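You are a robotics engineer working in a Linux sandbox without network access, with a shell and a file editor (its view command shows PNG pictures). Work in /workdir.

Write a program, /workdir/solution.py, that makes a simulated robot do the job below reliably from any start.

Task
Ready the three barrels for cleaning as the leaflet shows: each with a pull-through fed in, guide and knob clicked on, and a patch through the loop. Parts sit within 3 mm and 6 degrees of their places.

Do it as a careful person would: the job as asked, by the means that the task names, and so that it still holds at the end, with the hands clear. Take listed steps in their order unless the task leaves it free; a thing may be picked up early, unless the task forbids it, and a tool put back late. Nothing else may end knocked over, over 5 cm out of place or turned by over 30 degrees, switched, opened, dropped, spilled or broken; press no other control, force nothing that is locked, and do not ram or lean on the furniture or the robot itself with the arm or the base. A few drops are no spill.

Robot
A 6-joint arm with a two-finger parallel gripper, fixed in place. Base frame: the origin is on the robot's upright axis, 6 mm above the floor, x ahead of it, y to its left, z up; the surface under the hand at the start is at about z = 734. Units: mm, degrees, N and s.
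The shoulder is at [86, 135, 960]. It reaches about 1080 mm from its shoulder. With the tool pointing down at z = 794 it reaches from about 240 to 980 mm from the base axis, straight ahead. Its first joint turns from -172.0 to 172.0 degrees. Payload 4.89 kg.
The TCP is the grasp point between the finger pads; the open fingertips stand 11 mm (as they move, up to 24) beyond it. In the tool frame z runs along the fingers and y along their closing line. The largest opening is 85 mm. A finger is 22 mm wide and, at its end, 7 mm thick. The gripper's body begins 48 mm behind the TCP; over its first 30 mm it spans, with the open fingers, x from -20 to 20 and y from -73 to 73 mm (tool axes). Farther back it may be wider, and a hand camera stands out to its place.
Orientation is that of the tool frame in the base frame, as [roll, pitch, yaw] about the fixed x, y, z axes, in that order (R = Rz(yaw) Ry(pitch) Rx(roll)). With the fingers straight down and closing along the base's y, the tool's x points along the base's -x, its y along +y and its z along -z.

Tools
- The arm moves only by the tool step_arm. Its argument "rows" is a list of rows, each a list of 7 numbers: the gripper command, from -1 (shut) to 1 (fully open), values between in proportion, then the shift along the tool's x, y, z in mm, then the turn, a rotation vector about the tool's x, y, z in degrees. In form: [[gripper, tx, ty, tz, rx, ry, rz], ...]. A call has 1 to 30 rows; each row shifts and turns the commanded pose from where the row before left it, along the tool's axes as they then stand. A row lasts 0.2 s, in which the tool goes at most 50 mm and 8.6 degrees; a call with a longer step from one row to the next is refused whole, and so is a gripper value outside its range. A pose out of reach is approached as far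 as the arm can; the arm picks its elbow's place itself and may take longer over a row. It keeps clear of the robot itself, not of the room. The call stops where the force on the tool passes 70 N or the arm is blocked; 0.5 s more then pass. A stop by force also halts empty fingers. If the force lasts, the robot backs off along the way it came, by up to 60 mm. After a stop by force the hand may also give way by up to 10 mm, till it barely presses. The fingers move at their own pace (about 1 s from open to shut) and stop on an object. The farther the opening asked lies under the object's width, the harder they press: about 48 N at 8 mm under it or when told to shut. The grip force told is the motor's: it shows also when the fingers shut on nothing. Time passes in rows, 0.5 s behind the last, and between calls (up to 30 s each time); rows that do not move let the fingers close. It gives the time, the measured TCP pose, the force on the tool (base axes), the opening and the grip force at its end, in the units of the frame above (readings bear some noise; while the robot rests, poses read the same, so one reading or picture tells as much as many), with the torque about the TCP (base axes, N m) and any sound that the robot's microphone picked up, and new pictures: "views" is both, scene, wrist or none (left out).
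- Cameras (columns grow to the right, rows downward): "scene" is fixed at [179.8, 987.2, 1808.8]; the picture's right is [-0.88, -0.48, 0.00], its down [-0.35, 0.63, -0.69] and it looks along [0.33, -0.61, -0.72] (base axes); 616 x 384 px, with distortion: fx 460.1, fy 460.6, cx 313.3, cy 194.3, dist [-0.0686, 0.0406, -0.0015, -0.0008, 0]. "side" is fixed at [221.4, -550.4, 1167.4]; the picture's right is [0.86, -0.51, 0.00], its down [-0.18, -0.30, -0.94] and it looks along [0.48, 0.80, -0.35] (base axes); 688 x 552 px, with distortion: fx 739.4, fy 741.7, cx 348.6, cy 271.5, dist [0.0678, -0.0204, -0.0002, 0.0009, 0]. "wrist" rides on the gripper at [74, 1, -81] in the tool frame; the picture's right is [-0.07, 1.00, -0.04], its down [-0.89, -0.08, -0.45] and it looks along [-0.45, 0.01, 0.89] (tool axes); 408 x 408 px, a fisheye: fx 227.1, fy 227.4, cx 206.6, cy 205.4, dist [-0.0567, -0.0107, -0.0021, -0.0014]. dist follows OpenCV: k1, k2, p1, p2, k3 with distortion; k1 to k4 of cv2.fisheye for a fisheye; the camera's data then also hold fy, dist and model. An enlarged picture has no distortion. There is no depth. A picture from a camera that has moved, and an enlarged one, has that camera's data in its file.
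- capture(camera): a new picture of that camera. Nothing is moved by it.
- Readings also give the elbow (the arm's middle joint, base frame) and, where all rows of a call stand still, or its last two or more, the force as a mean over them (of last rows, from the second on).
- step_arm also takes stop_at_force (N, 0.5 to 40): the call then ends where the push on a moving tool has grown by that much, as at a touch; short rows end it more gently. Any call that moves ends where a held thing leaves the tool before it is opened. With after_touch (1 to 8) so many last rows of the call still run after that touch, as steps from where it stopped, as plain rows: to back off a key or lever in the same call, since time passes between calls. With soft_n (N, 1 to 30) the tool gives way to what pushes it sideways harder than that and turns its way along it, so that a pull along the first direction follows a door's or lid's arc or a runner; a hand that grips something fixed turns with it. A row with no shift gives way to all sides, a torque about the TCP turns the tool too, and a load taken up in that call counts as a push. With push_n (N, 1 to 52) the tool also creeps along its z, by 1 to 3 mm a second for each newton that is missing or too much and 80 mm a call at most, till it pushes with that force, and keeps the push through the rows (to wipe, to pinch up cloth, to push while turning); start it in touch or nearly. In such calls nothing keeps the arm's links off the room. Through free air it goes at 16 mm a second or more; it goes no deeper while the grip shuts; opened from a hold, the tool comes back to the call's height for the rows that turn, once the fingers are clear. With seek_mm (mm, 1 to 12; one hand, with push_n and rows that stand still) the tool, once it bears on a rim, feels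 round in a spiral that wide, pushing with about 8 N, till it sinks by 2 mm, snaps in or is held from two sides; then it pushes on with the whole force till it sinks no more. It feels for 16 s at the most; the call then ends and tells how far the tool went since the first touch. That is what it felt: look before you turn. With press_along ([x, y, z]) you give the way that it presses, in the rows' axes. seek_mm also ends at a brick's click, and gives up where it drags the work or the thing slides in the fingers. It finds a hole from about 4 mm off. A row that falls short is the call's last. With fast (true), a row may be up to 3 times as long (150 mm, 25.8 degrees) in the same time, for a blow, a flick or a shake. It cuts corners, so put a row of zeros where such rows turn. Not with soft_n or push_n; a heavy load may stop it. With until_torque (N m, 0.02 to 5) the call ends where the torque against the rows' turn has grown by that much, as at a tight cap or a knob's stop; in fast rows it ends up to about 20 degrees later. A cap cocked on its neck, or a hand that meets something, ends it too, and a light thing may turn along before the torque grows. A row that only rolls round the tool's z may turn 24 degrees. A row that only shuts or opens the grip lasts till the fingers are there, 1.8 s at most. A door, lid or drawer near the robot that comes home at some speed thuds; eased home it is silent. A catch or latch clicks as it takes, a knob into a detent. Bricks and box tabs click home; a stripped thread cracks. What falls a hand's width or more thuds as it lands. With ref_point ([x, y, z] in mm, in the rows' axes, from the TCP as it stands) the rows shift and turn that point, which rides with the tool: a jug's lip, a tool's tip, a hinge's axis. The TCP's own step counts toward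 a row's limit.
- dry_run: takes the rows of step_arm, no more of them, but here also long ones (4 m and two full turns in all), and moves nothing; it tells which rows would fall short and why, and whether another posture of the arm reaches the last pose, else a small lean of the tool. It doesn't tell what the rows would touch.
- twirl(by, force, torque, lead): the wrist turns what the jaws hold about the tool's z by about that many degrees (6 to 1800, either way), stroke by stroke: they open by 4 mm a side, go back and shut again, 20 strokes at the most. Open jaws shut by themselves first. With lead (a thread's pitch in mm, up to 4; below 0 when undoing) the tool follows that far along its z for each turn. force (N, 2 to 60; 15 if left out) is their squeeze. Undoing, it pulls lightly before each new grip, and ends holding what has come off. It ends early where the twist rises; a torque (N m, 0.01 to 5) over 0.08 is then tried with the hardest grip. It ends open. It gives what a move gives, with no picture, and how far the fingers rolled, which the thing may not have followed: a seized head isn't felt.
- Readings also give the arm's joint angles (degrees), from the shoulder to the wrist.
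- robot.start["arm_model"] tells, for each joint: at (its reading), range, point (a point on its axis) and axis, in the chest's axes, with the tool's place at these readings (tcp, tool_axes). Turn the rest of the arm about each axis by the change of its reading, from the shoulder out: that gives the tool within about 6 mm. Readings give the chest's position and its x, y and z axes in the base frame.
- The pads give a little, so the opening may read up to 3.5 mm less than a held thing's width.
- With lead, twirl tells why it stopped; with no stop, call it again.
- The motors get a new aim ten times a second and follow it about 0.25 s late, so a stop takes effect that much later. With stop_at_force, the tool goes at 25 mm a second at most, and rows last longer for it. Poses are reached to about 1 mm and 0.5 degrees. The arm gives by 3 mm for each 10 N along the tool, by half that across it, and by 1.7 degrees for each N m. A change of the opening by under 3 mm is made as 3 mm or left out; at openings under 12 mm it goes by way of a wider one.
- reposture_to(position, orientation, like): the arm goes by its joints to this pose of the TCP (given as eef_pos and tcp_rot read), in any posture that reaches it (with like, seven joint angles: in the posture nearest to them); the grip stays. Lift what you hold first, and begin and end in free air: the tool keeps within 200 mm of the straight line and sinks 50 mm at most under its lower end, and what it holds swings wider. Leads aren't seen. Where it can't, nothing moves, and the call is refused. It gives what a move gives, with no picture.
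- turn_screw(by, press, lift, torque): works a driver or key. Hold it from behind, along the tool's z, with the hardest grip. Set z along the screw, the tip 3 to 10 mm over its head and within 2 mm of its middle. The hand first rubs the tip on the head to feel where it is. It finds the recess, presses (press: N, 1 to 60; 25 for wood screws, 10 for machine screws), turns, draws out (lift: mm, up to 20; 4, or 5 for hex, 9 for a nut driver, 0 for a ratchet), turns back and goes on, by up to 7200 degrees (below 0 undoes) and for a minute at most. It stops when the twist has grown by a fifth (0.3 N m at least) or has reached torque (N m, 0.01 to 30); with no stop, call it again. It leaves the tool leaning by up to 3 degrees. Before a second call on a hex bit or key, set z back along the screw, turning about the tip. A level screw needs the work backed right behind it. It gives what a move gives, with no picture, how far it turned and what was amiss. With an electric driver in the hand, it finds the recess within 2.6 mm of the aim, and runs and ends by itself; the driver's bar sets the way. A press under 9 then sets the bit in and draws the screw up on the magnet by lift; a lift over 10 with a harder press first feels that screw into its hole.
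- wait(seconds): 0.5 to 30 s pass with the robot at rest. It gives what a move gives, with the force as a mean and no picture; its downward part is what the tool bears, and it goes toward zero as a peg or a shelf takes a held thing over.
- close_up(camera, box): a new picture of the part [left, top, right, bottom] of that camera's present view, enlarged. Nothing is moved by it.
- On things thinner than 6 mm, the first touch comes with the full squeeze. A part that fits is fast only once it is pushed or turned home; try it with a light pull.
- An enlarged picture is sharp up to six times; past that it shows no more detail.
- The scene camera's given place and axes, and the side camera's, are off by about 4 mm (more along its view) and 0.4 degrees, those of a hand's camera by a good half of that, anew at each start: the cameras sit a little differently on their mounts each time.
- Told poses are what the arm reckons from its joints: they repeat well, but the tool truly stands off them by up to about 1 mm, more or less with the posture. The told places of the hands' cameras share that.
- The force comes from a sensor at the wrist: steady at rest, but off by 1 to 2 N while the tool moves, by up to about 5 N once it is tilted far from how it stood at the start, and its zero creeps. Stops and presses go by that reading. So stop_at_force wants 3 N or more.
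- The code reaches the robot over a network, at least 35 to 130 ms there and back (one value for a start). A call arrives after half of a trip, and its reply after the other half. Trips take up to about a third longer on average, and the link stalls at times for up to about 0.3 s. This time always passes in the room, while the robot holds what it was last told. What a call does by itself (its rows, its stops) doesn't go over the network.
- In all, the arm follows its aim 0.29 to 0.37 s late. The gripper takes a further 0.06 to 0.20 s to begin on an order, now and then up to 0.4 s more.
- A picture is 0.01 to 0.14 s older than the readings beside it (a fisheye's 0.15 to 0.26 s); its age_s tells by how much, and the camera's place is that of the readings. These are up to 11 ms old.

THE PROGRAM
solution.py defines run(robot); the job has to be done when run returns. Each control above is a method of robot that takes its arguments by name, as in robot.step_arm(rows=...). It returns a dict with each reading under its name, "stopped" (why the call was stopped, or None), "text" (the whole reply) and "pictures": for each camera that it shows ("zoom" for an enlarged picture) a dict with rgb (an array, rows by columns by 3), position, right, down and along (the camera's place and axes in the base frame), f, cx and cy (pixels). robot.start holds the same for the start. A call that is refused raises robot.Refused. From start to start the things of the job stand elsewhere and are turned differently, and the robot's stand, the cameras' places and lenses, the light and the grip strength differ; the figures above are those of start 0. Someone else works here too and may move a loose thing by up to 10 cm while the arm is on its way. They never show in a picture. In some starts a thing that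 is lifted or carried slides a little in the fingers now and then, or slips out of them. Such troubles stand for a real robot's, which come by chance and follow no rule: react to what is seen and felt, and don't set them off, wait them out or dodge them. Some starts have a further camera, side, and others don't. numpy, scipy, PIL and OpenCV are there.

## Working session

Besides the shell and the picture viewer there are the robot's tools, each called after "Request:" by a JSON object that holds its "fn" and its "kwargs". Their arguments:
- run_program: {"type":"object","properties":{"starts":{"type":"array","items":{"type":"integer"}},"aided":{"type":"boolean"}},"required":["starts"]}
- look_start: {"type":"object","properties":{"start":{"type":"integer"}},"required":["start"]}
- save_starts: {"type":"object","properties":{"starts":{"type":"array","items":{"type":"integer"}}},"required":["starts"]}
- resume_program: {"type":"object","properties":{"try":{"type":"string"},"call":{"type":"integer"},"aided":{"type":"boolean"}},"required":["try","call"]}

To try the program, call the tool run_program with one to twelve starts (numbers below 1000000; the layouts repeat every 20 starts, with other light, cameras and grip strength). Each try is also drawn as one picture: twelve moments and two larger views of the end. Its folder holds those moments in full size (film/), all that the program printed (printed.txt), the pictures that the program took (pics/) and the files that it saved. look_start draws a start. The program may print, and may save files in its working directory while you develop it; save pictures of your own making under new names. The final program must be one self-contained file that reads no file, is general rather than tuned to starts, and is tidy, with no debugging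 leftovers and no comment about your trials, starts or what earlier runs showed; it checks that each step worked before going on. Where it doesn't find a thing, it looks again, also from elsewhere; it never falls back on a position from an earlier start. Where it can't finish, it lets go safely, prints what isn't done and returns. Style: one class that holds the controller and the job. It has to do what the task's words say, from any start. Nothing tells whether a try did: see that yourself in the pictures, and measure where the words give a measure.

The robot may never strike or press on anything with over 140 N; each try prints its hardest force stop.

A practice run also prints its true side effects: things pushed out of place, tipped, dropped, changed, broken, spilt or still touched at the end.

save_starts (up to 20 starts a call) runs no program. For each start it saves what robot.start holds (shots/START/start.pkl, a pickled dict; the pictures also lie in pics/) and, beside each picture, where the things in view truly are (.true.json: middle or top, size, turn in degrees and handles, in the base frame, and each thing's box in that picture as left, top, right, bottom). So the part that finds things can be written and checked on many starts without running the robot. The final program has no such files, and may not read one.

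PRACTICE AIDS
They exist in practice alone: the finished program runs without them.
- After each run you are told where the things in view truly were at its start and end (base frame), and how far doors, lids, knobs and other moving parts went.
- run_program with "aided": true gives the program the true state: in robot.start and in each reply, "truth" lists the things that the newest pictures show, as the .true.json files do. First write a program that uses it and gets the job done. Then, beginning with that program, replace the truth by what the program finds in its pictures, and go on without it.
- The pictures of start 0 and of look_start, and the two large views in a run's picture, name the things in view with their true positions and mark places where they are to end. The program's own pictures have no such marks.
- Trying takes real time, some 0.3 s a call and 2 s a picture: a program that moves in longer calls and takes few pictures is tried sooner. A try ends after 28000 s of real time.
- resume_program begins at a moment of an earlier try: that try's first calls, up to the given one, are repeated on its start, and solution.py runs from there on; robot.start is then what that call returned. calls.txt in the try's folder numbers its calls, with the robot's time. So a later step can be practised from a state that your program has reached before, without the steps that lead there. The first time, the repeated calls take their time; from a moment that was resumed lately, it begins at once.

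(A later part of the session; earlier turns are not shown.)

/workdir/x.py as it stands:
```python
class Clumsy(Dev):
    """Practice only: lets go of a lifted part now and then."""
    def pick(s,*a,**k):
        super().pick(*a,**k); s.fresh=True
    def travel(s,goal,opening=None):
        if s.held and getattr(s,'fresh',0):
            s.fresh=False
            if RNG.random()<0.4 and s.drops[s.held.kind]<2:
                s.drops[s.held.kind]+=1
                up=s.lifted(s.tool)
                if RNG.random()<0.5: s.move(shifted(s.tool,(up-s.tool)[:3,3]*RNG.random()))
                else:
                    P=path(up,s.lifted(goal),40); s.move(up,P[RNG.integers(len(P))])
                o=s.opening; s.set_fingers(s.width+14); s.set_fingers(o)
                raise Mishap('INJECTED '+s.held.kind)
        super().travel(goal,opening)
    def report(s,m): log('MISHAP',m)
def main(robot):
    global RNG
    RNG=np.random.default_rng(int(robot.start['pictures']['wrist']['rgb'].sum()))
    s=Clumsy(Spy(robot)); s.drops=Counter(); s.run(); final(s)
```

```bash
cd /workdir && cp -r /tmp/src_046 /workdir/src_046_backup 2>/dev/null; wc -l src/* dev.py x.py; cat src/e_job.py | sed -n 1,420p
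```

```text
  226 src/a_geom.py
  141 src/b_vision.py
  145 src/c_search.py
   88 src/d_arm.py
  931 src/e_job.py
  111 dev.py
   21 x.py
 1663 total


# ---------------------------------------------------------------- the job

# For each part, in the leaflet's order: where along its axis and from which sides it may be gripped, how far the
# fingertips go past that point, its width there, the opening that holds it, its place in its lane, and the likely
# errors (shift, swing) of a rough pose from the search, for a part as it is laid out and for one that has been upset.
BORE = pose((0, 0, 44.7), turn(Y * -0.5))
PARTS = {
    'barrel': Record(grips=(25, 0, -25), sides=(0,), depth=6, width=14, squeeze=0, place=BORE @ pose((-17.1, 0, 0)),
                     doubt=((5, 1.5, 2), (1.5, 0.5, 1.5)), upset=((6, 5, 4), (12, 2, 3))),
    'guide': Record(grips=(1,), sides=(0, 180), depth=4.8, width=22.5, squeeze=0, place=BORE @ pose((86.3, 0, 0)),
                    doubt=(2.5, (0, 1, 8)), upset=(4, (0, 12, 15))),
    'pull-through': Record(grips=(-35, -12, 12), sides=(180,), depth=6, width=3, squeeze=0, place=BORE @ pose((-9.5, 0, -1)),
                           doubt=((5, 1, 1.5), (20, 0.2, 0.6)), upset=((8, 3, 4), (25, 1.5, 1))),
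    'knob': Record(grips=(0,), sides=(0,), depth=4.8, width=22.5, squeeze=0, place=BORE @ pose((-150, 0, -1)),
                   doubt=(2.5, (0, 1, 8)), upset=(4, (0, 12, 15))),
    'patch': Record(grips=(17,), sides=(0, 180), depth=6, width=9, squeeze=5.5, place=pose((CUP_X, 0, 45.3), UPRIGHT),
                    doubt=(3, (0, 2, 2)), upset=(4, (0, 12, 12))),
}
ROUGH_TABLE = 734
MOST_TRIES = 14
WORK_LOW, WORK_HIGH = (400, -360), (1060, 830)
SURE_MATCH, GOOD_MATCH, FAIR_MATCH = 0.68, 0.52, 0.42
NUDGES = 0.9 * np.array([(0, 0), (0, 1), (0, -1), (1, 0), (-1, 0), (0, 2), (0, -2)])
ROD, ROD_OPENING = 'pull-through', 15
FINGER_ROOM = 8.6
WEAVE = ((-11, 0.2, -1.4), (-3, 0.2, 1.7), (3, -0.4, -0.6))
# How a barrel can rest aslant in the mouth of a pocket: its roll, and the offset and height of its axis there.
CRADLES = ((45, 6.9, 46.5), (60, 6.7, 45.4), (90, 4, 46.3), (120, 4, 50))


class Mishap(Exception):
    """A step went wrong; a new attempt may mend it."""


class Job:
    def __init__(self, robot):
        self.robot = robot
        self.read(robot.start)
        self.opening = 85
        self.lens = robot.start['pictures']['wrist']
        self.mount = inv(self.tool) @ camera_of(self.lens)
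        self.stand = None
        self.white = np.zeros(3)
        self.survey_shifts = cycle((0, -60, 30, -30))
        self.false_sightings = []
        self.loose = []
        self.placed = {}
        self.done = set()
        self.clearing = []
        self.held = None
        self.step = None
        self.tries = Counter()
        self.clicked = set()
        self.shaken = False

    # ------------------------------------------------------------ what is known

    @property
    def scale(self):
        return self.stand.scale

    @property
    def table(self):
        return self.stand.pose[2, 3] if self.stand else ROUGH_TABLE

    @property
    def snapped(self):
        return self.step in self.clicked

    def on_stand(self, *point):
        return apply(frame_of(self.stand), point)

    def lanes(self):
        """The lanes in the order of work: the farthest first, so that the hand need not reach over finished ones."""
        return sorted(LANES, key=lambda lane: -norm(self.on_stand(0, lane, 0) - SHOULDER))

    def carried(self, tool):
        return changed(self.held, pose=tool @ self.held.in_hand)

    def things(self):
        return ([self.stand] if self.stand else []) + self.loose + list(self.placed.values())

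    def goal(self, kind, lane):
        """A part's place. What lines up with a bore follows the barrel, which has some play in the stand."""
        def nominal(name):
            place = PARTS[name].place
            return self.stand.pose @ pose((place[:3, 3] + Y * lane) * self.scale, place[:3, :3])

        if kind in ('barrel', 'patch'):
            return nominal(kind)
        return self.placed['barrel', lane].pose @ inv(nominal('barrel')) @ nominal(kind)

    def bore(self, lane, x):
        """The frame on the axis of a lane's barrel, at the stand's x."""
        return self.placed['barrel', lane].pose @ pose(X * (x - PARTS['barrel'].place[0, 3]) * self.scale)

    def error_of(self, kind, lane):
        """A placed part's pose in the frame of its goal."""
        return inv(self.goal(kind, lane)) @ self.placed[kind, lane].pose

    # ------------------------------------------------------------ moving

    def read(self, reply):
        self.tool = pose(reply['eef_pos'], Rotation.from_euler('xyz', reply['tcp_rot'], degrees=True).as_matrix())
        self.width = reply['grip_width']
        self.gripping = self.width > 1.2 and reply['grip_force'] > 1
        self.force = np.array(reply.get('mean force', reply['force']))

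    def move(self, *goals, step=40, rest=0, touch=None):
        """Through the goals, from the measured pose. Tells whether a touch of that many newtons ended it early."""
        poses = [self.tool]
        for goal in goals:
            poses += path(poses[-1], goal, step)
        poses += poses[-1:] * rest
        steps = [inv(before) @ after for before, after in zip(poses, poses[1:])]
        rows = np.array([[self.opening / 42.5 - 1, *by[:3, 3], *turn_vector(by[:3, :3])] for by in steps]).tolist()
        for first in range(0, len(rows), 30):
            reply = self.robot.step_arm(rows=rows[first:first + 30], **({'stop_at_force': touch} if touch else {}))
            self.read(reply)
            if any(sound in reply['text'] for sound in ('snap', 'click')):
                self.clicked.add(self.step)
            if reply['stopped']:
                if touch and 'force' in reply['stopped']:
                    return True
                raise Mishap(reply['stopped'])
        return False

    def settle(self, goal):
        """To the goal, making up for what the joints' friction leaves undone."""
        for _ in range(3):
            self.move(goal, step=15, rest=1)
            if norm(self.tool[:3, 3] - goal[:3, 3]) < 0.5:
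                break

    def set_fingers(self, opening):
        self.opening = opening
        self.move(rest=3)

    def press(self, force, limit):
        """Creep along the fingers, no farther than the limit, till they bear with that force. Tells whether they do."""
        self.move(rest=3)
        start, free = self.tool, self.force
        for _ in range(20):
            missing = force - (free - self.force) @ start[:3, 2]
            if missing < 0.6 or (inv(start) @ self.tool)[2, 3] > limit:
                break
            self.move(self.tool @ pose(Z * np.clip(0.4 * missing, 0.6, 1)), rest=3)
        return missing < 0.6

    def lifted(self, tool):
        """The pose, raised so far that the hand and what it holds pass over everything."""
        moving = [hand(tool, self.opening)] + ([self.carried(tool)] if self.held else [])
        lowest = min(points_of(part)[:, 2].min() for part in moving)
        highest = max([points_of(other)[:, 2].max() for other in self.things()] + [self.table + 65])
        return shifted(tool, Z * max(highest + 14 - lowest, 0))

    def travel(self, goal, opening=None):
        """Up, across, and to the goal or to the lowest safe place over it."""
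        up = self.lifted(self.tool)
        if up[2, 3] > self.tool[2, 3] + 3:
            self.move(up, step=25)
        if opening is not None:
            self.opening = opening
        self.move(self.lifted(goal), rest=2 if self.held or abs(self.width - self.opening) < 3 else 5)

    def descend(self, tool, spare=0):
        """Bring the open fingers to a pose along their own line, or till they touch with that much to spare."""
        if not self.move(tool @ pose(-Z * 40), tool, step=8, touch=8):
            self.settle(tool)
        elif (inv(self.tool) @ tool)[2, 3] < spare:
            self.move(self.tool @ pose(-Z * 2))
        else:
            self.move(tool @ pose(-Z * 45), step=15)
            raise Mishap('the fingers met something on their way')

    # ------------------------------------------------------------ seeing

    def look(self, points, margin):
        """An enlarged picture of the points and about that many millimetres around them."""
        lens, local = self.lens, apply(inv(self.tool @ self.mount), np.reshape(points, (-1, 3)))
        off_axis = np.arccos(unit(local)[:, 2:])
        radius = lens['f'] * off_axis * np.polyval([*lens['dist'][::-1], 1], off_axis ** 2)
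        pixels = (lens['cx'], lens['cy']) + radius * unit(local[:, :2])
        half = np.ptp(pixels, axis=0).max() / 2 + lens['f'] * np.arctan(margin / norm(local, axis=1).mean())
        half, middle = int(np.clip(half, 30, 125)), (pixels.min(0) + pixels.max(0)) / 2
        column, row = np.clip(middle, half, np.array(lens['rgb'].shape[1::-1]) - half).astype(int).tolist()
        reply = self.robot.close_up(camera='wrist', box=[column - half, row - half, column + half, row + half])
        blockers = [hand(self.tool, self.width), *self.things()] + ([self.carried(self.tool)] if self.held else [])
        return view_of(reply['pictures']['zoom'], self.tool @ self.mount, blockers)

    def look_along(self, part):
        """Enlarged pictures of those stretches of a part that are before the camera."""
        low, high = part.shape.low[0], part.shape.high[0]
        count = int((high - low) / 110) + 1
        centres = apply(frame_of(part), np.outer(low + (np.arange(count) + 0.5) * (high - low) / count, X))
        return [self.look(centre, (high - low) / count / 2 + 15) for centre in centres
                if angle(apply(inv(self.tool @ self.mount), centre), Z) < 44]

    def face(self, point, azimuth, tilt, distance):
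        """Bring the camera to look at a point from that side, tilted so far from overhead."""
        axes = turn(Z * azimuth) @ DOWN
        eye = point + distance * turn(Z * azimuth) @ turn(Y * tilt) @ Z
        self.travel(within_reach(pose(eye - axes @ self.mount[:3, 3], axes), point), None if self.held else 85)

    def overview(self, x, y):
        point = np.array([x, y, self.table])
        self.face(point, 180, 7, 420)
        return self.look(point, 190)

    def survey(self):
        """Pictures of the whole work area, each time from other places."""
        shift = next(self.survey_shifts)
        across = np.arange(-170, 650, 195) + shift
        return [self.overview(x, y) for x, row in ((620 + shift, across), (840 + shift, across[::-1])) for y in row]

    def find_stand(self):
        for _ in range(3):
            views = self.survey()
            for rough in search('stand', views, self.white, WORK_LOW, WORK_HIGH, self.table, 1, 3):
                rough.pose = shifted(rough.pose, -Z * PLATE_TOP)
                stand = best_fit([changed(way, scale=scale) for way in either_way(rough) for scale in (0.93, 1.03)],
                                 showing(views, rough), 6, (0, 0, 3), 0.04)
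                if stand.match > GOOD_MATCH:
                    self.stand = stand
                    return views
        raise Mishap('the stand is not to be seen')

    def calibrate(self):
        """Measure how the camera sits on the hand, the stand's place and scale, and the colour of the light."""
        views, yaw = [], heading_of(self.stand.pose[:3, 0])
        inward = yaw + 90 * np.sign((SHOULDER - self.stand.pose[:3, 3]) @ self.stand.pose[:3, 1])
        for x, azimuth in ((95, yaw), (-20, inward), (95, yaw + 180)):
            self.face(self.on_stand(x, 0, 25), azimuth, 20, 210)
            views.append(self.look(self.on_stand(x, 0, 25), 85))

        def stand_at(by):
            return changed(self.stand, pose=self.stand.pose @ pose(by[:3], turn(Z * by[3])), scale=self.scale + by[4])

        def mount_at(by):
            return pose(self.mount[:3, 3] + (by[5], by[6], 0), self.mount[:3, :3] @ turn(by[7:10]))

        by, match = fit(lambda by: [(stand_at(by), view)
                                    for view in wobbled(views, by[10:], inv(self.mount) @ mount_at(by))],
                        [3, 3, 4, 0.7, 0.012, 3, 3, 0.3, 0.3, 0.3, *[0.04] * 6])
        self.stand, self.mount = stand_at(by), mount_at(by)
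        self.set_fingers(30)
        view = changed(self.look(apply(self.tool, (11, 0, 6)), 33), blockers=[])
        marks = best_fit([pads(self.tool @ pose(Z * z), self.width) for z in range(-8, 9, 2)], [view], (0.2, 0.3, 2), 0)
        if min(match, marks.match) < SURE_MATCH:
            raise Mishap('the camera could not be calibrated')
        depth = (inv(self.tool) @ marks.pose)[2, 3]
        self.mount, self.stand.pose = shifted(self.mount, -Z * depth), shifted(self.stand.pose, Z * depth)
        view = self.look(self.on_stand(POCKET_X, 0, 36), 75)
        rims = [self.on_stand(POCKET_X + x, lane + y, 36) for lane in LANES for x in range(-18, 19, 3) for y in (-13, 13)]
        grey = np.median(sample(view.tone, project(view, [rims]))[0], axis=0)
        self.white = grey - grey.mean()

    def accounted_for(self, point, sight):
        """Whether a line of sight meets a known part, or what stands on the stand's plate."""
        heights = np.arange(0, 80, 2)
        line = point + np.outer(self.table + heights - point[2], sight)
        return min(clearance(self.things()[1:], line).min(), clearance([self.stand], line[heights > 17]).min()) < 3

    def recognise(self, guess, views, shift, upset=True):
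        """The part as the views show it: about as the guess has it, or else upset in any way that it may lie."""
        spec = PARTS[guess.kind]
        part = best_whole_fit(either_way(guess), views, shift, spec.doubt[1])
        if upset and part.match < SURE_MATCH:
            fallen = best_whole_fit(postures(guess, self.table), views, *spec.upset)
            fallen = best_whole_fit(lookalikes(fallen), views, (4, 2, 2), np.divide(spec.upset[1], 2))
            if fallen.match > part.match + 0.06:
                return fallen
        return part

    def take_stock(self, kinds, views, rank=0):
        """Add the parts of these kinds which the views show best to the loose ones, till three of each are known."""
        def wanted():
            return sum(other.kind == kind for other in self.things()) < len(LANES)

        def merit(part):
            misses = sum(norm(part.pose[:2, 3] - spot[:2]) < part.shape.high[0] for spot in self.false_sightings)
            return part.match * part.score ** 0.3 * 0.8 ** misses

        for (upset, least), kind in product(((False, SURE_MATCH - 0.04), (True, GOOD_MATCH)), kinds):
            if wanted():
                roughs = search(kind, views, self.white, WORK_LOW, WORK_HIGH, self.table, self.scale, 10, self.accounted_for)
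                parts = [self.recognise(rough, showing(views, rough), PARTS[kind].doubt[0], upset) for rough in roughs]
                DEV.cands.append(parts)
                for part in sorted(parts, key=merit, reverse=True):
                    if wanted() and part.match > least and not self.known_already(part):
                        self.loose.append(changed(part, rank=rank if part.match > SURE_MATCH else 1))

    def known_already(self, part):
        """Whether a part would lie where something else is."""
        return clearance(self.things(), part.pose[None, :3, 3])[0] < PARTS[part.kind].width / 4

    def inspect(self, part, least=GOOD_MATCH):
        """The part as measured from two sides, or None if it is not there. A doubtful sight gets a second round."""
        for aside in (0, 25):
            middle, views = part.pose[:3, 3], []
            if part.kind in ('guide', 'knob'):
                tilt, azimuths = 34, heading_of(part.pose[:3, 0]) + np.array([0, 180])
            elif part.kind == ROD:
                tilt, azimuths = 22, heading_of(part.pose[:3, 0]) + np.array([-90, 90])
            else:
                tilt, azimuths = 26, heading_of(SHOULDER - middle) + np.array([-50, 50])
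            for azimuth in sorted(azimuths + aside, key=lambda azimuth: angle(heading(azimuth), self.tool[:3, 0])):
                self.face(middle, azimuth, tilt, 230)
                views += self.look_along(part)
            seen = self.recognise(part, views, 2.5)
            if seen.match > SURE_MATCH or seen.match < 0.35:
                break
            part = seen if seen.match > GOOD_MATCH else part
        return changed(seen, views=views) if seen.match > least else None

    def find(self, kind):
        """A loose part of that kind, freshly measured. What is not where it was is looked for all over."""
        self.false_sightings = []
        for _ in range(4):
            known = [part for part in self.loose if part.kind == kind]
            if known:
                expected = min(known, key=lambda part: (part.rank, norm(part.pose[:3, 3] - SHOULDER)))
                self.loose = [part for part in self.loose if part is not expected]
                part = self.inspect(expected)
                if part and not self.known_already(part):
                    return part
                self.false_sightings.append(expected.pose[:3, 3])
            self.take_stock([kind], self.survey(), -1)
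        self.tries[self.step] += 4
        raise Mishap(f'no {kind} is to be seen')

    def move_stand(self, stand):
        for part in self.placed.values():
            part.pose = stand.pose @ inv(self.stand.pose) @ part.pose
        self.stand = stand

    def follow_stand(self, lane, x):
        """Measure the stand and a lane's barrel anew from where the hand is. Tells whether the stand was there."""
        view = self.look(self.on_stand(x, lane / 2, 30), 70)
        guesses = [changed(self.stand, pose=self.stand.pose @ pose(X * drag)) for drag in (0, -8, 8)]
        stand = best_fit(guesses, [view], (2, 1.5, 0), (0, 0, 0.4))
        if stand.match < FAIR_MATCH:
            return False
        self.move_stand(stand)
        if ('barrel', lane) in self.placed:
            barrel = changed(self.placed['barrel', lane], pose=self.goal('barrel', lane))
            barrel = fitted(barrel, [view], (0.4, 0.4, 0), (0, 0, 0.15), wobble=0)
            if barrel.match > GOOD_MATCH:
                self.placed['barrel', lane] = barrel
        return True

    def find_stand_again(self):
        middle = self.stand.pose[:2, 3]
        views = [self.overview(*self.on_stand(x, 0, 0)[:2]) for x in (-130, 130)]
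        guesses = [self.stand]
        for rough in search('stand', views, self.white, middle - 330, middle + 330, self.table, self.scale, 3):
            guesses += [changed(self.stand, pose=shifted(way.pose, -Z * PLATE_TOP)) for way in either_way(rough)
                        if way.pose[:3, 0] @ self.stand.pose[:3, 0] > 0]
        views = [changed(view, blockers=view.blockers[:1]) for view in views]
        self.move_stand(best_fit(guesses, views, (7, 7, 0), (0, 0, 3)))

    def check_lane(self, lane, x, axes, opening=None):
        """Look at a lane from just over its point x, with the tool's axes as they will stand there."""
        for _ in range(3):
            point = self.on_stand(x, lane, 35)
            self.travel(within_reach(pose(point - axes @ (45, 0, 95), axes), point), opening)
            if self.follow_stand(lane, x):
                return
            self.find_stand_again()
        raise Mishap('the stand is not to be seen')

    def see_rod(self, lane, low, high, offsets, rolls=(0,)):
        """Measure a lane's pull-through by its stretch from low to high. Tells whether that was to be seen."""
        rod, along = self.placed[ROD, lane], self.error_of(ROD, lane)[0, 3]
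        piece = cropped(rod, (rod.shape.edges[:, 0] > low) & (rod.shape.edges[:, 0] < high))
        guesses = [changed(piece, pose=rolled(self.goal(ROD, lane) @ pose(X * (along + offset)), roll))
                   for offset in offsets for roll in rolls]
        view = self.look(np.vstack([points_of(guess) for guess in guesses]), 8)
        seen = best_fit(guesses, [view], (1.5, 0.7, 0.2), (12 * (len(rolls) > 1), 0, 0), 0, 0.02)
        if seen.match > 0.45:
            rod.pose = seen.pose
        return seen.match > 0.45

    def see_tip(self, lane):
        return self.see_rod(lane, TIP_X - 1, NECK_X + 20, np.arange(-3, 13, 3))

    def see_neck(self, lane):
        """How much of the dark rod shows between the muzzle and its brass tip."""
        rod, muzzle = self.placed[ROD, lane], self.bore(lane, MUZZLE_X)
        lengths = np.arange(-2, 30, 0.1)
        line = apply(muzzle, np.outer(-lengths, X) - Z)
        view = self.look(line, 8)
        across = unit(np.cross(muzzle[:3, 0], view.camera[:3, 3] - line[0]))
        tone = sample(view.tone, project(view, [line + by * across for by in (-1, -0.5, 0, 0.5, 1)])) - self.white
        brass = np.median(tone[..., 0] - tone[..., 2], axis=0)
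        neck = lengths[np.cumsum(np.clip(brass - 0.42, -0.2, 0.2)).argmin()]
        DEV.neck = view, apply(muzzle, (-neck, 0, -1)), brass
        rod.pose = muzzle @ pose((-neck - NECK_X * self.scale, 0, -1.2))
        return neck

    def see_loop(self, lane, offsets):
        return self.see_rod(lane, CRIMP_X - 1, END_X + 1, offsets, range(-75, 90, 30))

    def see_held(self, in_hand, shift, swing):
        """Where the held part is seen in the tool's frame, and whether that looks other than the given pose.

        Only its side towards the camera shows. The pads leave it free in their own plane only, and flatten a patch.
        """
        part, spec = changed(self.held, pose=self.tool @ in_hand), PARTS[self.held.kind]
        part = cropped(part, apply(inv(self.tool), points_of(part))[:, 0] > -18)
        view = self.look(points_of(part), 14)
        grip = apply(in_hand, X * part.grip)
        soft = spec.squeeze > 0
        girth = min((self.width - 0.5) / spec.width / self.scale, 1) if soft else 1

        def slid(by):
            return rolled(shifted(swung(in_hand, by[3:6], grip), by[:3]), by[6])
```

```bash
cd /workdir && sed -n 420,931p src/e_job.py
```

```text
        def shown(by):
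            return changed(part, pose=self.tool @ np.diag([1, girth + by[7], 1, 1]) @ slid(by))

        by, match = fit(lambda by: [(shown(by), view)],
                        [0.5, 0.4, shift, 0.7, swing, 0.7, 4 * (part.kind == 'barrel'), 0.07 * soft])
        if match < FAIR_MATCH:
            raise Mishap(f'the {part.kind} is not in the fingers')
        return slid(by), outline_shift(shown(by * (np.arange(8) == 7)), shown(by), view) > 3.5

    def check_held(self, swing=4):
        """Follow any slide of the held part since it was last seen."""
        seen, slid = self.see_held(self.held.in_hand, 2.5, swing)
        if slid:
            self.held.in_hand, self.held.slid = seen, True

    # ------------------------------------------------------------ handling

    def room(self, tool, opening):
        """How much room the hand has at that pose; below zero if it can't get there and away."""
        return clearance(self.things(), points_of(hand(tool, opening)), 10).min() if workable(tool) else -1

    def tool_for(self, kind, goal, in_hand, room=0):
        """The most upright tool pose that brings a part, held so, to its goal; round parts may roll."""
        tools = goal @ (ROLLS[:1] if kind == 'barrel' else ROLLS) @ inv(in_hand)
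        cost = tilt_of(tools) - tools[:, :3, 0] @ self.tool[:3, 0]
        for tool in tools[np.argsort(cost)]:
            if tilt_of(tool) < 60 and self.room(tool, PARTS[kind].width + 10) >= room:
                return tool
        return None

    def plan_grasp(self, part, goal):
        """The grasp, as upright as reach and neighbours allow, that takes the part to its goal; None if there is none."""
        spec, lowest = PARTS[part.kind], points_of(part)[:, 2].min()
        floor = min(self.table + 11, lowest + 0.5)
        options = []
        for grip, side, pitch in product(spec.grips, spec.sides, PITCHES):
            grasps = ROLLS @ pose(X * grip * self.scale, turn(Y * pitch) @ turn(Z * side) @ DOWN)
            tools, placing = part.pose @ grasps, tilt_of(goal @ grasps)
            placing = placing if part.kind == 'barrel' else placing.min()
            costs = tilt_of(tools) + placing + abs(grip - spec.grips[0]) / 2 - tools[:, :3, 0] @ self.tool[:3, 0]
            usable = np.maximum(tilt_of(tools), placing) < 60
            options += [(cost, grip * self.scale, tool) for cost, tool in zip(costs[usable], tools[usable])]
        best = None
        for (cost, grip, tool), gap in product(sorted(options, key=lambda option: option[0]), (12, 7)):
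            if best and cost > best.cost:
                break
            tool, opening = tool @ pose(Z * (spec.depth - fingertip(spec.width))), spec.width * self.scale + gap
            depth = min(points_of(hand(tool, width))[:, 2].min() for width in (spec.width, opening))
            back = max(floor - depth, 0) / -tool[2, 2]
            tool = tool @ pose(-Z * back)
            along = abs(tool[:3, 2] @ part.pose[:3, 0])
            bite = (spec.depth - back) * np.sqrt(max(1 - along ** 2, 0)) + 11 * along
            if bite < 0.5 or (tool @ self.mount)[2, 3] < floor + 55:
                continue
            room = self.room(tool, opening)
            cost += 4 * back + 4 * max(6 - room, 0) + 3 * (12 - gap)
            cost += sum(2 * max(15 - norm(fingertips(tool, opening) - spot, axis=1).min(), 0) for spot in part.bad_spots)
            if room > 0.5 and not (best and cost > best.cost):
                if self.tool_for(part.kind, goal, inv(tool) @ part.pose, 1) is not None:
                    best = Record(cost=cost, on_part=inv(part.pose) @ tool, grip=grip, opening=opening, back=back, bite=bite)
        return best

    def pick(self, part, grasp, gently=False):
        """Take the part, with a last look from just over it, and lift it. Near the ground the fingers feel for that."""
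        spec = PARTS[part.kind]
        self.travel(part.pose @ grasp.on_part @ pose(-Z * 65), grasp.opening)
        views = self.look_along(part)
        if views and fitted(part, views, 1, (2, 0.5, 0.5)).match < FAIR_MATCH:
            raise Mishap(f'the {part.kind} has moved')
        part = fitted(part, views + part.views, 0.7, (part.kind == 'barrel', 0.3, 0.5))
        tool = part.pose @ grasp.on_part
        if grasp.back > 3:
            self.descend(tool @ pose(-Z * 2.5))
            if self.press(3, grasp.back):
                self.move(self.tool @ pose(Z * (fingertip(grasp.opening) - fingertip(spec.width) - 1.3)))
        else:
            self.descend(tool, 3.5 - grasp.back)
        squeeze = max(spec.squeeze, gently * (spec.width * self.scale - 4))
        self.set_fingers(squeeze)
        if self.width > spec.width * self.scale + 1:
            self.set_fingers(grasp.opening)
            self.move(self.tool @ pose(-Z * 2), rest=2)
            self.set_fingers(squeeze)
        if not (self.gripping and -4 < self.width - spec.width * self.scale < 2):
            raise Mishap(f'the fingers missed the {part.kind}')
        self.held = changed(part, in_hand=centred(inv(self.tool) @ part.pose, grasp.grip), grip=grasp.grip, slid=False)
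        self.held.in_hand, _ = self.see_held(self.held.in_hand, 0.4, 0.25)
        self.move(shifted(self.tool, Z * 25), step=8)

    def release(self):
        """Open the fingers a little, and draw them off the part."""
        part, self.held = self.carried(self.tool), None
        self.set_fingers(self.width + 12)
        self.move(self.tool @ pose(-Z * 30), step=15)
        return part

    def aim(self, goal):
        """The tool pose that brings the held part to the goal."""
        tool = self.tool_for(self.held.kind, goal, self.held.in_hand)
        if tool is None:
            raise Mishap(f'the {self.held.kind} cannot be put in place as it is held')
        return tool

    def lower(self, goal, over):
        """Lower the held part to its goal, feeling about where it lands too high. Tells whether it got there."""
        self.travel(self.aim(goal))
        self.check_held()
        self.move(shifted(self.aim(goal), Z * (over + 4)), step=8, rest=2, touch=6)
        for nudge in NUDGES:
            self.check_held()
            tool = shifted(self.aim(goal), self.stand.pose[:3, :2] @ nudge)
            self.settle(shifted(tool, Z * over))
            if not self.move(shifted(tool, Z * 2), step=3, touch=6):
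                self.move(shifted(self.tool, Z * (tool[2, 3] - self.tool[2, 3])), step=1, rest=2, touch=6)
            self.check_held(swing=0)
            if self.carried(self.tool).pose[2, 3] < goal[2, 3] + 3:
                return True
            self.move(shifted(self.tool, Z * (tool[2, 3] + over - self.tool[2, 3])), step=8)
        return False

    def set_down(self, *places):
        """Leave the held part off the stand, at the first place that the hand has room at, lowering it till it bears."""
        tools = [self.tool_for(self.held.kind, place, self.held.in_hand) for place in places]
        tool = next((tool for tool in tools if tool is not None), places[0] @ inv(self.held.in_hand))
        self.travel(tool)
        if not self.move(shifted(tool, Z * 8), step=8, touch=6):
            self.move(shifted(tool, -Z * 8), step=2, touch=5)
        self.loose.append(self.release())

    def free_spot(self, height):
        """A point that high over the barrels' rack, which is empty once they are in the stand."""
        spots = np.vstack([apply(lain, [-20 * X, 25 * X]) for lain in self.clearing])
        return np.array([*spots[clearance(self.things(), spots).argmax(), :2], self.table + 9 + height * self.scale])

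    def pick_by_ends(self, part):
        """Take a short, lying part by its end faces. Tells whether there is room for that."""
        axes, length = axes_along(np.cross(part.pose[:3, 0], Z)) @ DOWN, 2 * (part.shape.high[0] - 1) * self.scale
        tools = [pose(part.pose[:3, 3], axes @ turn(Y * lean)) @ pose((x, 0, 1.5 - fingertip(length)), turn(Z * side))
                 for lean in (0, 20, -20) for x in np.roll((0, 8, -8), part.rank // 2) for side in (0, 180)]
        tool = next((tool for tool in tools if self.room(tool, length + 8) > 0), None)
        if tool is None:
            return False
        self.travel(tool, length + 8)
        self.descend(tool, 3)
        self.set_fingers(length - 4)
        if not self.gripping:
            raise Mishap(f'the fingers missed the {part.kind}')
        self.held = changed(part, in_hand=inv(self.tool) @ part.pose)
        return True

    def lay_open(self, part):
        """Move a short, lying part that cannot be gripped well where it is into the open."""
        place = pose(self.free_spot(PARTS[part.kind].width / 2), axes_along(self.clearing[0][:3, 0] * (1, 1, 0)))
        if part.rank in (1, 5) or not self.pick_by_ends(part):
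            grasp = self.plan_grasp(part, place)
            if not grasp:
                raise Mishap(f'the {part.kind} lies where it cannot be gripped')
            self.pick(part, grasp, gently=True)
        self.held = changed(self.held, rank=-1, bad_spots=())
        self.set_down(place, place @ pose(axes=turn(Z * 180)))

    def right_barrel(self, barrel):
        """Rest a barrel aslant in the nearest pocket, where it lies on its side and one grip cannot turn it up."""
        lane, roll = self.lanes()[-1], abs(roll_of(barrel.pose))
        in_pocket = norm(barrel.pose[:3, 3] - self.goal('barrel', lane)[:3, 3]) < 15
        for (lean, offset, height), side in product(CRADLES, (1, -1)):
            block, fork = self.on_stand(POCKET_X, lane - side * offset, height), self.on_stand(FORK_X, lane, 44.2)
            rest = rolled(pose(block, axes_along(block - fork)), side * lean)
            rest = rest @ pose(X * (PARTS['barrel'].place[0, 3] - POCKET_X) * self.scale)
            grasp = self.plan_grasp(barrel, rest) if lean < roll + (-8 if in_pocket else 50) else None
            if grasp:
                self.pick(barrel, grasp)
                self.check_lane(lane, POCKET_X, self.aim(rest)[:3, :3])
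                if not self.lower(rest, 16):
                    break
                return self.loose.append(changed(self.release(), rank=-1))
        raise Mishap('the barrel cannot be turned up')

    def fetch(self, kind, goal):
        """Pick up a part of that kind in such a way that it can be put at the goal."""
        for _ in range(5):
            part = self.find(kind)
            if kind == 'patch' and part.pose[2, 0] < 0:
                part.pose = part.pose @ pose(axes=turn(Z * 180))
            grasp = self.plan_grasp(part, goal)
            awkward = not grasp or grasp.bite < 3.5 or part.rank % 4 == 2
            try:
                if awkward and part.shape.high[0] < 30 and abs(part.pose[2, 0]) < 0.45:
                    self.lay_open(part)
                elif grasp:
                    return self.pick(part, grasp)
                elif kind == 'barrel':
                    self.right_barrel(part)
                else:
                    raise Mishap(f'the {kind} lies where it cannot be gripped')
            except Mishap:
                if not self.held:
                    spots = fingertips(part.pose @ grasp.on_part, grasp.opening) if grasp else ()
                    self.loose.append(changed(part, rank=max(part.rank, 0) + 1, bad_spots=(*part.bad_spots, *spots)))
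                raise
        raise Mishap(f'the {kind} does not come to lie so that it can be gripped')

    def line_up(self, goal, offset):
        """Bring the held part to stand so far along its axis from the goal, and give the tool pose for the goal."""
        way = goal[:3, 0] * offset
        self.travel(shifted(self.aim(goal), way))
        self.check_held()
        if self.move(shifted(self.aim(goal), way + 4 * unit(way)), step=8, rest=2, touch=6):
            raise Mishap(f'the {self.held.kind} met something on the way down')
        self.check_held()
        tool = self.aim(goal)
        self.settle(shifted(tool, way))
        return tool

    # ------------------------------------------------------------ the leaflet's steps

    def seat_barrel(self, lane):
        self.check_lane(lane, POCKET_X, self.aim(self.goal('barrel', lane))[:3, :3])
        if not self.lower(self.goal('barrel', lane), 18):
            raise Mishap('the barrel does not go into its pocket')

    def click_guide(self, lane):
        for force, beyond in ((6, 1.5), (12, 3), (20, 4)):
            self.check_lane(lane, 80, self.aim(self.goal('guide', lane))[:3, :3])
            goal = self.goal('guide', lane)
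            tool, inward = self.line_up(goal, 15), -goal[:3, 0]
            self.move(shifted(tool, inward * beyond), step=1.5, rest=2, touch=force)
            if self.snapped or self.move(shifted(tool, -inward * 18), step=2, touch=4):
                return self.move(tool, step=1.5)
        raise Mishap('the guide does not click on')

    def first_stroke(self, lane):
        """Where a pull-through is when it has gone in so far that the fingers come to the guide."""
        return self.bore(lane, FUNNEL_X - PARTS[ROD].grips[0]) @ pose(X * 15)

    def start_rod(self, lane):
        self.check_lane(lane, 90, self.aim(self.first_stroke(lane))[:3, :3])
        tool = self.line_up(self.first_stroke(lane), (PARTS[ROD].grips[0] - TIP_X) * self.scale - 11)
        if self.held.slid:
            raise Mishap('the pull-through has slid in the fingers')
        start = self.tool
        if self.move(tool, step=5, touch=3.5) and norm((self.tool - tool)[:3, 3]) > 25:
            self.move(start, step=10)
            raise Mishap('the pull-through does not go into the bore')
        self.follow_stand(lane, 75)

    def feed_rod(self, lane):
        """Push the pull-through home by the end of its loop, so that it finds its own way through the bore.

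        It sags while it stands far out, so the fingers rise at first. Where it binds, they back off to free it.
        """
        def pusher(along):
            sag = 0.22 * max(along / self.scale - 115, 0)
            behind = pose((END_X * self.scale + 11 + along, 0, fingertip(0) - 7 - sag), turn(Z * 180) @ DOWN)
            return about_axis(self.goal(ROD, lane), behind)

        along = self.error_of(ROD, lane)[0, 3] + 8
        if along < 20:
            return self.centre_loop(lane, 0)
        self.check_lane(lane, CUP_X - 20, pusher(0)[:3, :3], 0)
        self.travel(pusher(along))
        self.descend(pusher(along))
        for _ in range(9):
            before = self.stand.pose
            bound = self.move(pusher(max(along - 30, 0)), step=4, rest=1, touch=3.5)
            if not self.follow_stand(lane, CUP_X - 40):
                break
            along = (inv(self.tool) @ pusher(0))[0, 3]
            self.placed[ROD, lane].pose = self.goal(ROD, lane) @ pose(X * along)
            if along < 4:
                break
            if bound or norm((self.stand.pose - before)[:3, 3]) > 3:
                self.move(self.tool @ pose(-X * 4))
        self.move(self.tool @ pose(-X * 4), self.tool @ pose((-4, 0, -30)), step=10)
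        if along >= 4:
            raise Mishap('the pull-through sticks in the bore')
        self.centre_loop(lane, 0)

    def lose_rod(self, lane):
        """Have a pull-through that is not where it should be pushed in anew, from as far out as it can be."""
        self.placed[ROD, lane].pose = self.first_stroke(lane)
        raise Mishap('the loop is not over the cup')

    def centre_loop(self, lane, offset):
        """Take the pull-through by its crimp, and shift and roll it till its loop lies open over the cup."""
        crimp = pose((LOOP_X * self.scale - 11, 0, 18), DOWN)
        self.check_lane(lane, CUP_X - 10, about_axis(self.goal(ROD, lane), crimp)[:3, :3], ROD_OPENING)
        goal = self.goal(ROD, lane)
        towards_robot = 38 * np.sign((goal[:3, 3] - SHOULDER) @ goal[:3, 1])
        for attempt in range(8):
            if not (self.see_loop(lane, (-3, 1, 5)) or self.see_loop(lane, range(-27, 20, 4))):
                self.lose_rod(lane)
            error = self.error_of(ROD, lane)
            roll = (roll_of(error) + 90) % 180 - 90
            if abs(error[0, 3] - offset) < 1.3 and abs(roll) < 35:
                return
            upright = inv(goal) @ about_axis(goal, crimp)
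            leans = (0, 0) if abs(roll) < 35 else (towards_robot, 0) if roll * towards_robot > 0 else (0, towards_robot)
            here, there = (rolled(goal @ pose(X * x), lean) @ upright for x, lean in zip((error[0, 3], offset), leans))
            if attempt == 0:
                self.descend(goal @ pose(X * error[0, 3]) @ upright)
            self.settle(here)
            self.set_fingers(0)
            self.settle(there)
            self.set_fingers(ROD_OPENING)
            self.placed[ROD, lane].pose = goal @ pose(X * offset)
            self.move(goal @ pose(X * offset) @ upright, rest=2)
        raise Mishap('the loop does not stay over the cup')

    def hang_knob(self, lane):
        """Push the knob over the tip, weaving so that the tip meets the middle of the hole on the way.

        The pull-through gives way to the push, so the knob is then canted to draw it out again.
        """
        self.check_lane(lane, MUZZLE_X, self.aim(self.goal('knob', lane))[:3, :3])
        if not self.see_tip(lane):
            self.lose_rod(lane)
        along, aside, _ = self.error_of(ROD, lane)[:3, 3]
        goal = self.goal('knob', lane) @ pose(Y * aside)
        grip = inv(goal) @ self.line_up(goal, -19)
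        self.move(*(goal @ pose(X * along + point) @ grip for point in WEAVE), step=1, touch=4)
        for cant in (7.5, 9, 10):
            self.move(goal @ pose((10 * self.scale, 0, -0.3)) @ grip, step=1.5, rest=2, touch=4)
            canted = swung(shifted(grip, Z * 0.7), -Y * cant, X * 9) if not self.snapped else grip
            self.move(*(goal @ pose(X * x) @ canted for x in (9 * self.scale, -2)), step=1.5, rest=3)
            if self.see_neck(lane) > FINGER_ROOM - 2:
                return
            if cant == 9:
                self.move(goal @ pose(X * -19) @ grip, step=3, rest=2)
                if self.see_tip(lane):
                    raise Mishap('the tip does not go into the knob')

    def see_knob(self, lane):
        """Measure a hanging knob, and give how deep the tip sits in it."""
        knob = changed(self.placed['knob', lane], pose=self.placed[ROD, lane].pose @ pose(X * (TIP_X - 4) * self.scale))
        knob = fitted(knob, [self.look(points_of(knob), 12)], (2, 0.5, 0.5), (0, 4, 2))
        if knob.match < FAIR_MATCH:
            self.give_up_place('knob', lane)
        self.placed['knob', lane] = knob
        return (inv(self.placed[ROD, lane].pose) @ knob.pose)[0, 3] / self.scale + KNOB_HALF - TIP_X

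    def click_knob(self, lane):
        """Pinch the knob home: one fingertip bears on the rod behind its tip, the other is behind the knob."""
        side = np.sign((SHOULDER - self.stand.pose[:3, 3]) @ self.stand.pose[:3, 1])
        axes = turn(Y * -5) @ turn(Z * 90 * side) @ DOWN
        for force in (3, 3, 4.5, 4.5, 6, None):
            over = about_axis(self.goal('knob', lane), pose(Z * 24, axes))
            self.check_lane(lane, MUZZLE_X - 10, over[:3, :3], 55)
            neck, depth = self.see_neck(lane), self.see_knob(lane)
            if self.snapped or (force is None and depth > KNOB_DEPTH - 0.7):
                return self.centre_loop(lane, 0)
            if neck < FINGER_ROOM:
                self.centre_loop(lane, -2)
            elif force:
                gap = min((neck - 7) / 2, 1.5)
                opening = (NECK_X - TIP_X - depth + 2 * KNOB_HALF) * self.scale + gap + 2
                edge = pose((NECK_X * self.scale + gap, 0, 1.5), axes) @ pose((0, -side * opening / 2, -fingertip(opening)))
                tool = about_axis(self.placed[ROD, lane].pose, edge)
                self.set_fingers(opening)
                self.descend(tool @ pose(-Z * 3))
                if not self.press(force, 9):
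                    raise Mishap('the finger does not find the pull-through')
                self.set_fingers(2 * KNOB_HALF * self.scale + 1.5)
                self.move(self.tool @ pose(-Z * 1.5))
                self.set_fingers(self.width + 4)
                self.move(self.tool @ pose(-Z * 30), step=8)
        raise Mishap('the knob does not click on')

    def insert_patch(self, lane):
        self.check_lane(lane, CUP_X - 20, self.aim(self.goal('patch', lane))[:3, :3])
        if not self.lower(self.goal('patch', lane), 36):
            raise Mishap('the patch does not go through the loop into the cup')

    def reopen(self, kind, lane):
        """Count a step as not done, along with those that follow it in its lane."""
        kinds = list(PARTS)
        self.done -= {(later, lane) for later in kinds[kinds.index(kind):]}

    def give_up_place(self, kind, lane):
        self.loose.append(changed(self.placed.pop((kind, lane)), rank=-1, bad_spots=()))
        raise Mishap(f'the {kind} is not at its place')

    def confirm(self, kind, lane):
        """See from two sides that a part sits at its place."""
        part = self.inspect(changed(self.placed[kind, lane], pose=self.goal(kind, lane), sight=Z), FAIR_MATCH)
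        if part:
            self.placed[kind, lane] = part
        error = self.error_of(kind, lane)
        askew = norm(turn_vector(error[:3, :3])) if kind == 'barrel' else angle(error[:3, 0], X)
        if not part or norm(error[:3, 3]) > 3 or askew > 6:
            self.give_up_place(kind, lane)

    def review(self):
        """Look over the stand, and reopen each step whose part no longer shows at its place."""
        inward = heading_of(SHOULDER - self.stand.pose[:3, 3])
        self.check_lane(0, POCKET_X, turn(Z * inward) @ DOWN, 85)
        views = []
        for point in (self.on_stand(x, 0, 40) for x in (115, 0, -110)):
            self.face(point, inward, 24, 230)
            views.append(self.look(point, 85))
        for kind, lane in sorted(self.done):
            part = self.placed[kind, lane]
            seen = fitted(part, showing(views, part), (1.5, 1, 0.5), PARTS[kind].doubt[1])
            DEV.rev.append((seen.match, norm((seen.pose - part.pose)[:3, 3])))
            if seen.match < GOOD_MATCH or norm((seen.pose - part.pose)[:3, 3]) > 2.5:
                self.reopen(kind, lane)
        self.shaken = False

    # ------------------------------------------------------------ the whole

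    def get_bearings(self):
        self.stand, self.loose, told = None, [], self.mount
        views = self.find_stand()
        self.calibrate()
        views = [changed(view, camera=view.camera @ inv(told) @ self.mount) for view in views]
        self.take_stock(PARTS, views)

    def clear_feed_line(self, lane):
        """Move any patch that stands in a pull-through's way to where the barrels have lain."""
        for patch in [part for part in self.loose if part.kind == 'patch']:
            x, y, z = apply(inv(frame_of(self.stand)), patch.pose[:3, 3])
            if 160 < x < 440 and abs(y - lane) < (38 if x < 215 else 26) and z > 20:
                self.loose = [part for part in self.loose if part is not patch]
                patch, place = self.inspect(patch), pose(self.free_spot(25.8), UPRIGHT)
                grasp = patch and self.plan_grasp(patch, place)
                if grasp:
                    self.pick(patch, grasp)
                    self.set_down(place)

    def install(self, kind, lane):
        """Fetch a part, put it in its lane and finish it there."""
        put, finish = {'barrel': (self.seat_barrel, None), 'guide': (self.click_guide, None),
                       ROD: (self.start_rod, self.feed_rod), 'knob': (self.hang_knob, self.click_knob),
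                       'patch': (self.insert_patch, None)}[kind]
        self.step = kind, lane
        if self.step not in self.placed:
            if kind == ROD:
                self.clear_feed_line(lane)
            if kind == 'patch' or (kind == 'knob' and self.error_of(ROD, lane)[0, 3] > 2):
                self.feed_rod(lane)
            self.fetch(kind, self.first_stroke(lane) if kind == ROD else self.goal(kind, lane))
            if kind == 'barrel':
                self.clearing.append(self.held.pose)
            self.clicked.discard(self.step)
            put(lane)
            self.placed[kind, lane] = self.release()
        if finish:
            finish(lane)
        if kind != ROD:
            self.confirm(kind, lane)
        self.done.add((kind, lane))

    def free_hand(self):
        """Put a held part back where it came from, or note that it has fallen; let go of anything else."""
        self.move(rest=3)
        if self.held and self.gripping:
            self.set_down(self.held.pose)
        elif self.held:
            fallen = self.carried(self.tool)
            fallen.pose[2, 3] = self.held.pose[2, 3]
            self.loose.append(changed(fallen, sight=Z, rank=-1, bad_spots=()))
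            self.shaken |= clearance([self.stand], points_of(fallen) * (1, 1, 0) + Z * self.table).min() < 20
            self.held = None
        elif self.gripping:
            self.set_fingers(min(self.width + 12, 85))

    def attempt(self, action, *arguments):
        """Do something, starting with a free hand. Tells whether it got done."""
        try:
            if self.held or self.gripping:
                self.free_hand()
            action(*arguments)
            return True
        except (Mishap, self.robot.Refused) as mishap:
            self.report(mishap)
            return False

    def report(self, mishap):
        print(f'Mishap: {mishap}.')

    def withdraw(self):
        self.travel(within_reach(shifted(self.lifted(self.tool), Z * 100), self.tool[:3, 3]), 85)

    def next_step(self):
        """The first open step in the leaflet's order. A lane that keeps failing lets the others go first, then drops out."""
        steps = [step for step in product(PARTS, self.lanes()) if step not in self.done]
        hopeless = {lane for kind, lane in steps if self.tries[kind, lane] >= MOST_TRIES}
        return min((step for step in steps if step[1] not in hopeless), default=None,
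                   key=lambda step: (list(PARTS).index(step[0]), self.tries[step] // 5))

    def assemble(self):
        while step := self.next_step():
            self.tries[step] += 1
            if not self.attempt(self.install, *step):
                self.attempt(self.free_hand)
            if self.shaken or self.tries[step] % 4 == 0 or not self.next_step():
                self.attempt(self.review)

    def run(self):
        if any(self.attempt(self.get_bearings) for _ in range(3)):
            self.assemble()
        if not any(self.attempt(self.withdraw) for _ in range(3)):
            print('Not done: the hand is not clear.')
        for kind in PARTS:
            missing = sum((kind, lane) not in self.done for lane in LANES)
            if missing:
                print(f'Not done: {kind} in {missing} of the {len(LANES)} lanes.')


def run(robot):
    Job(robot).run()
```

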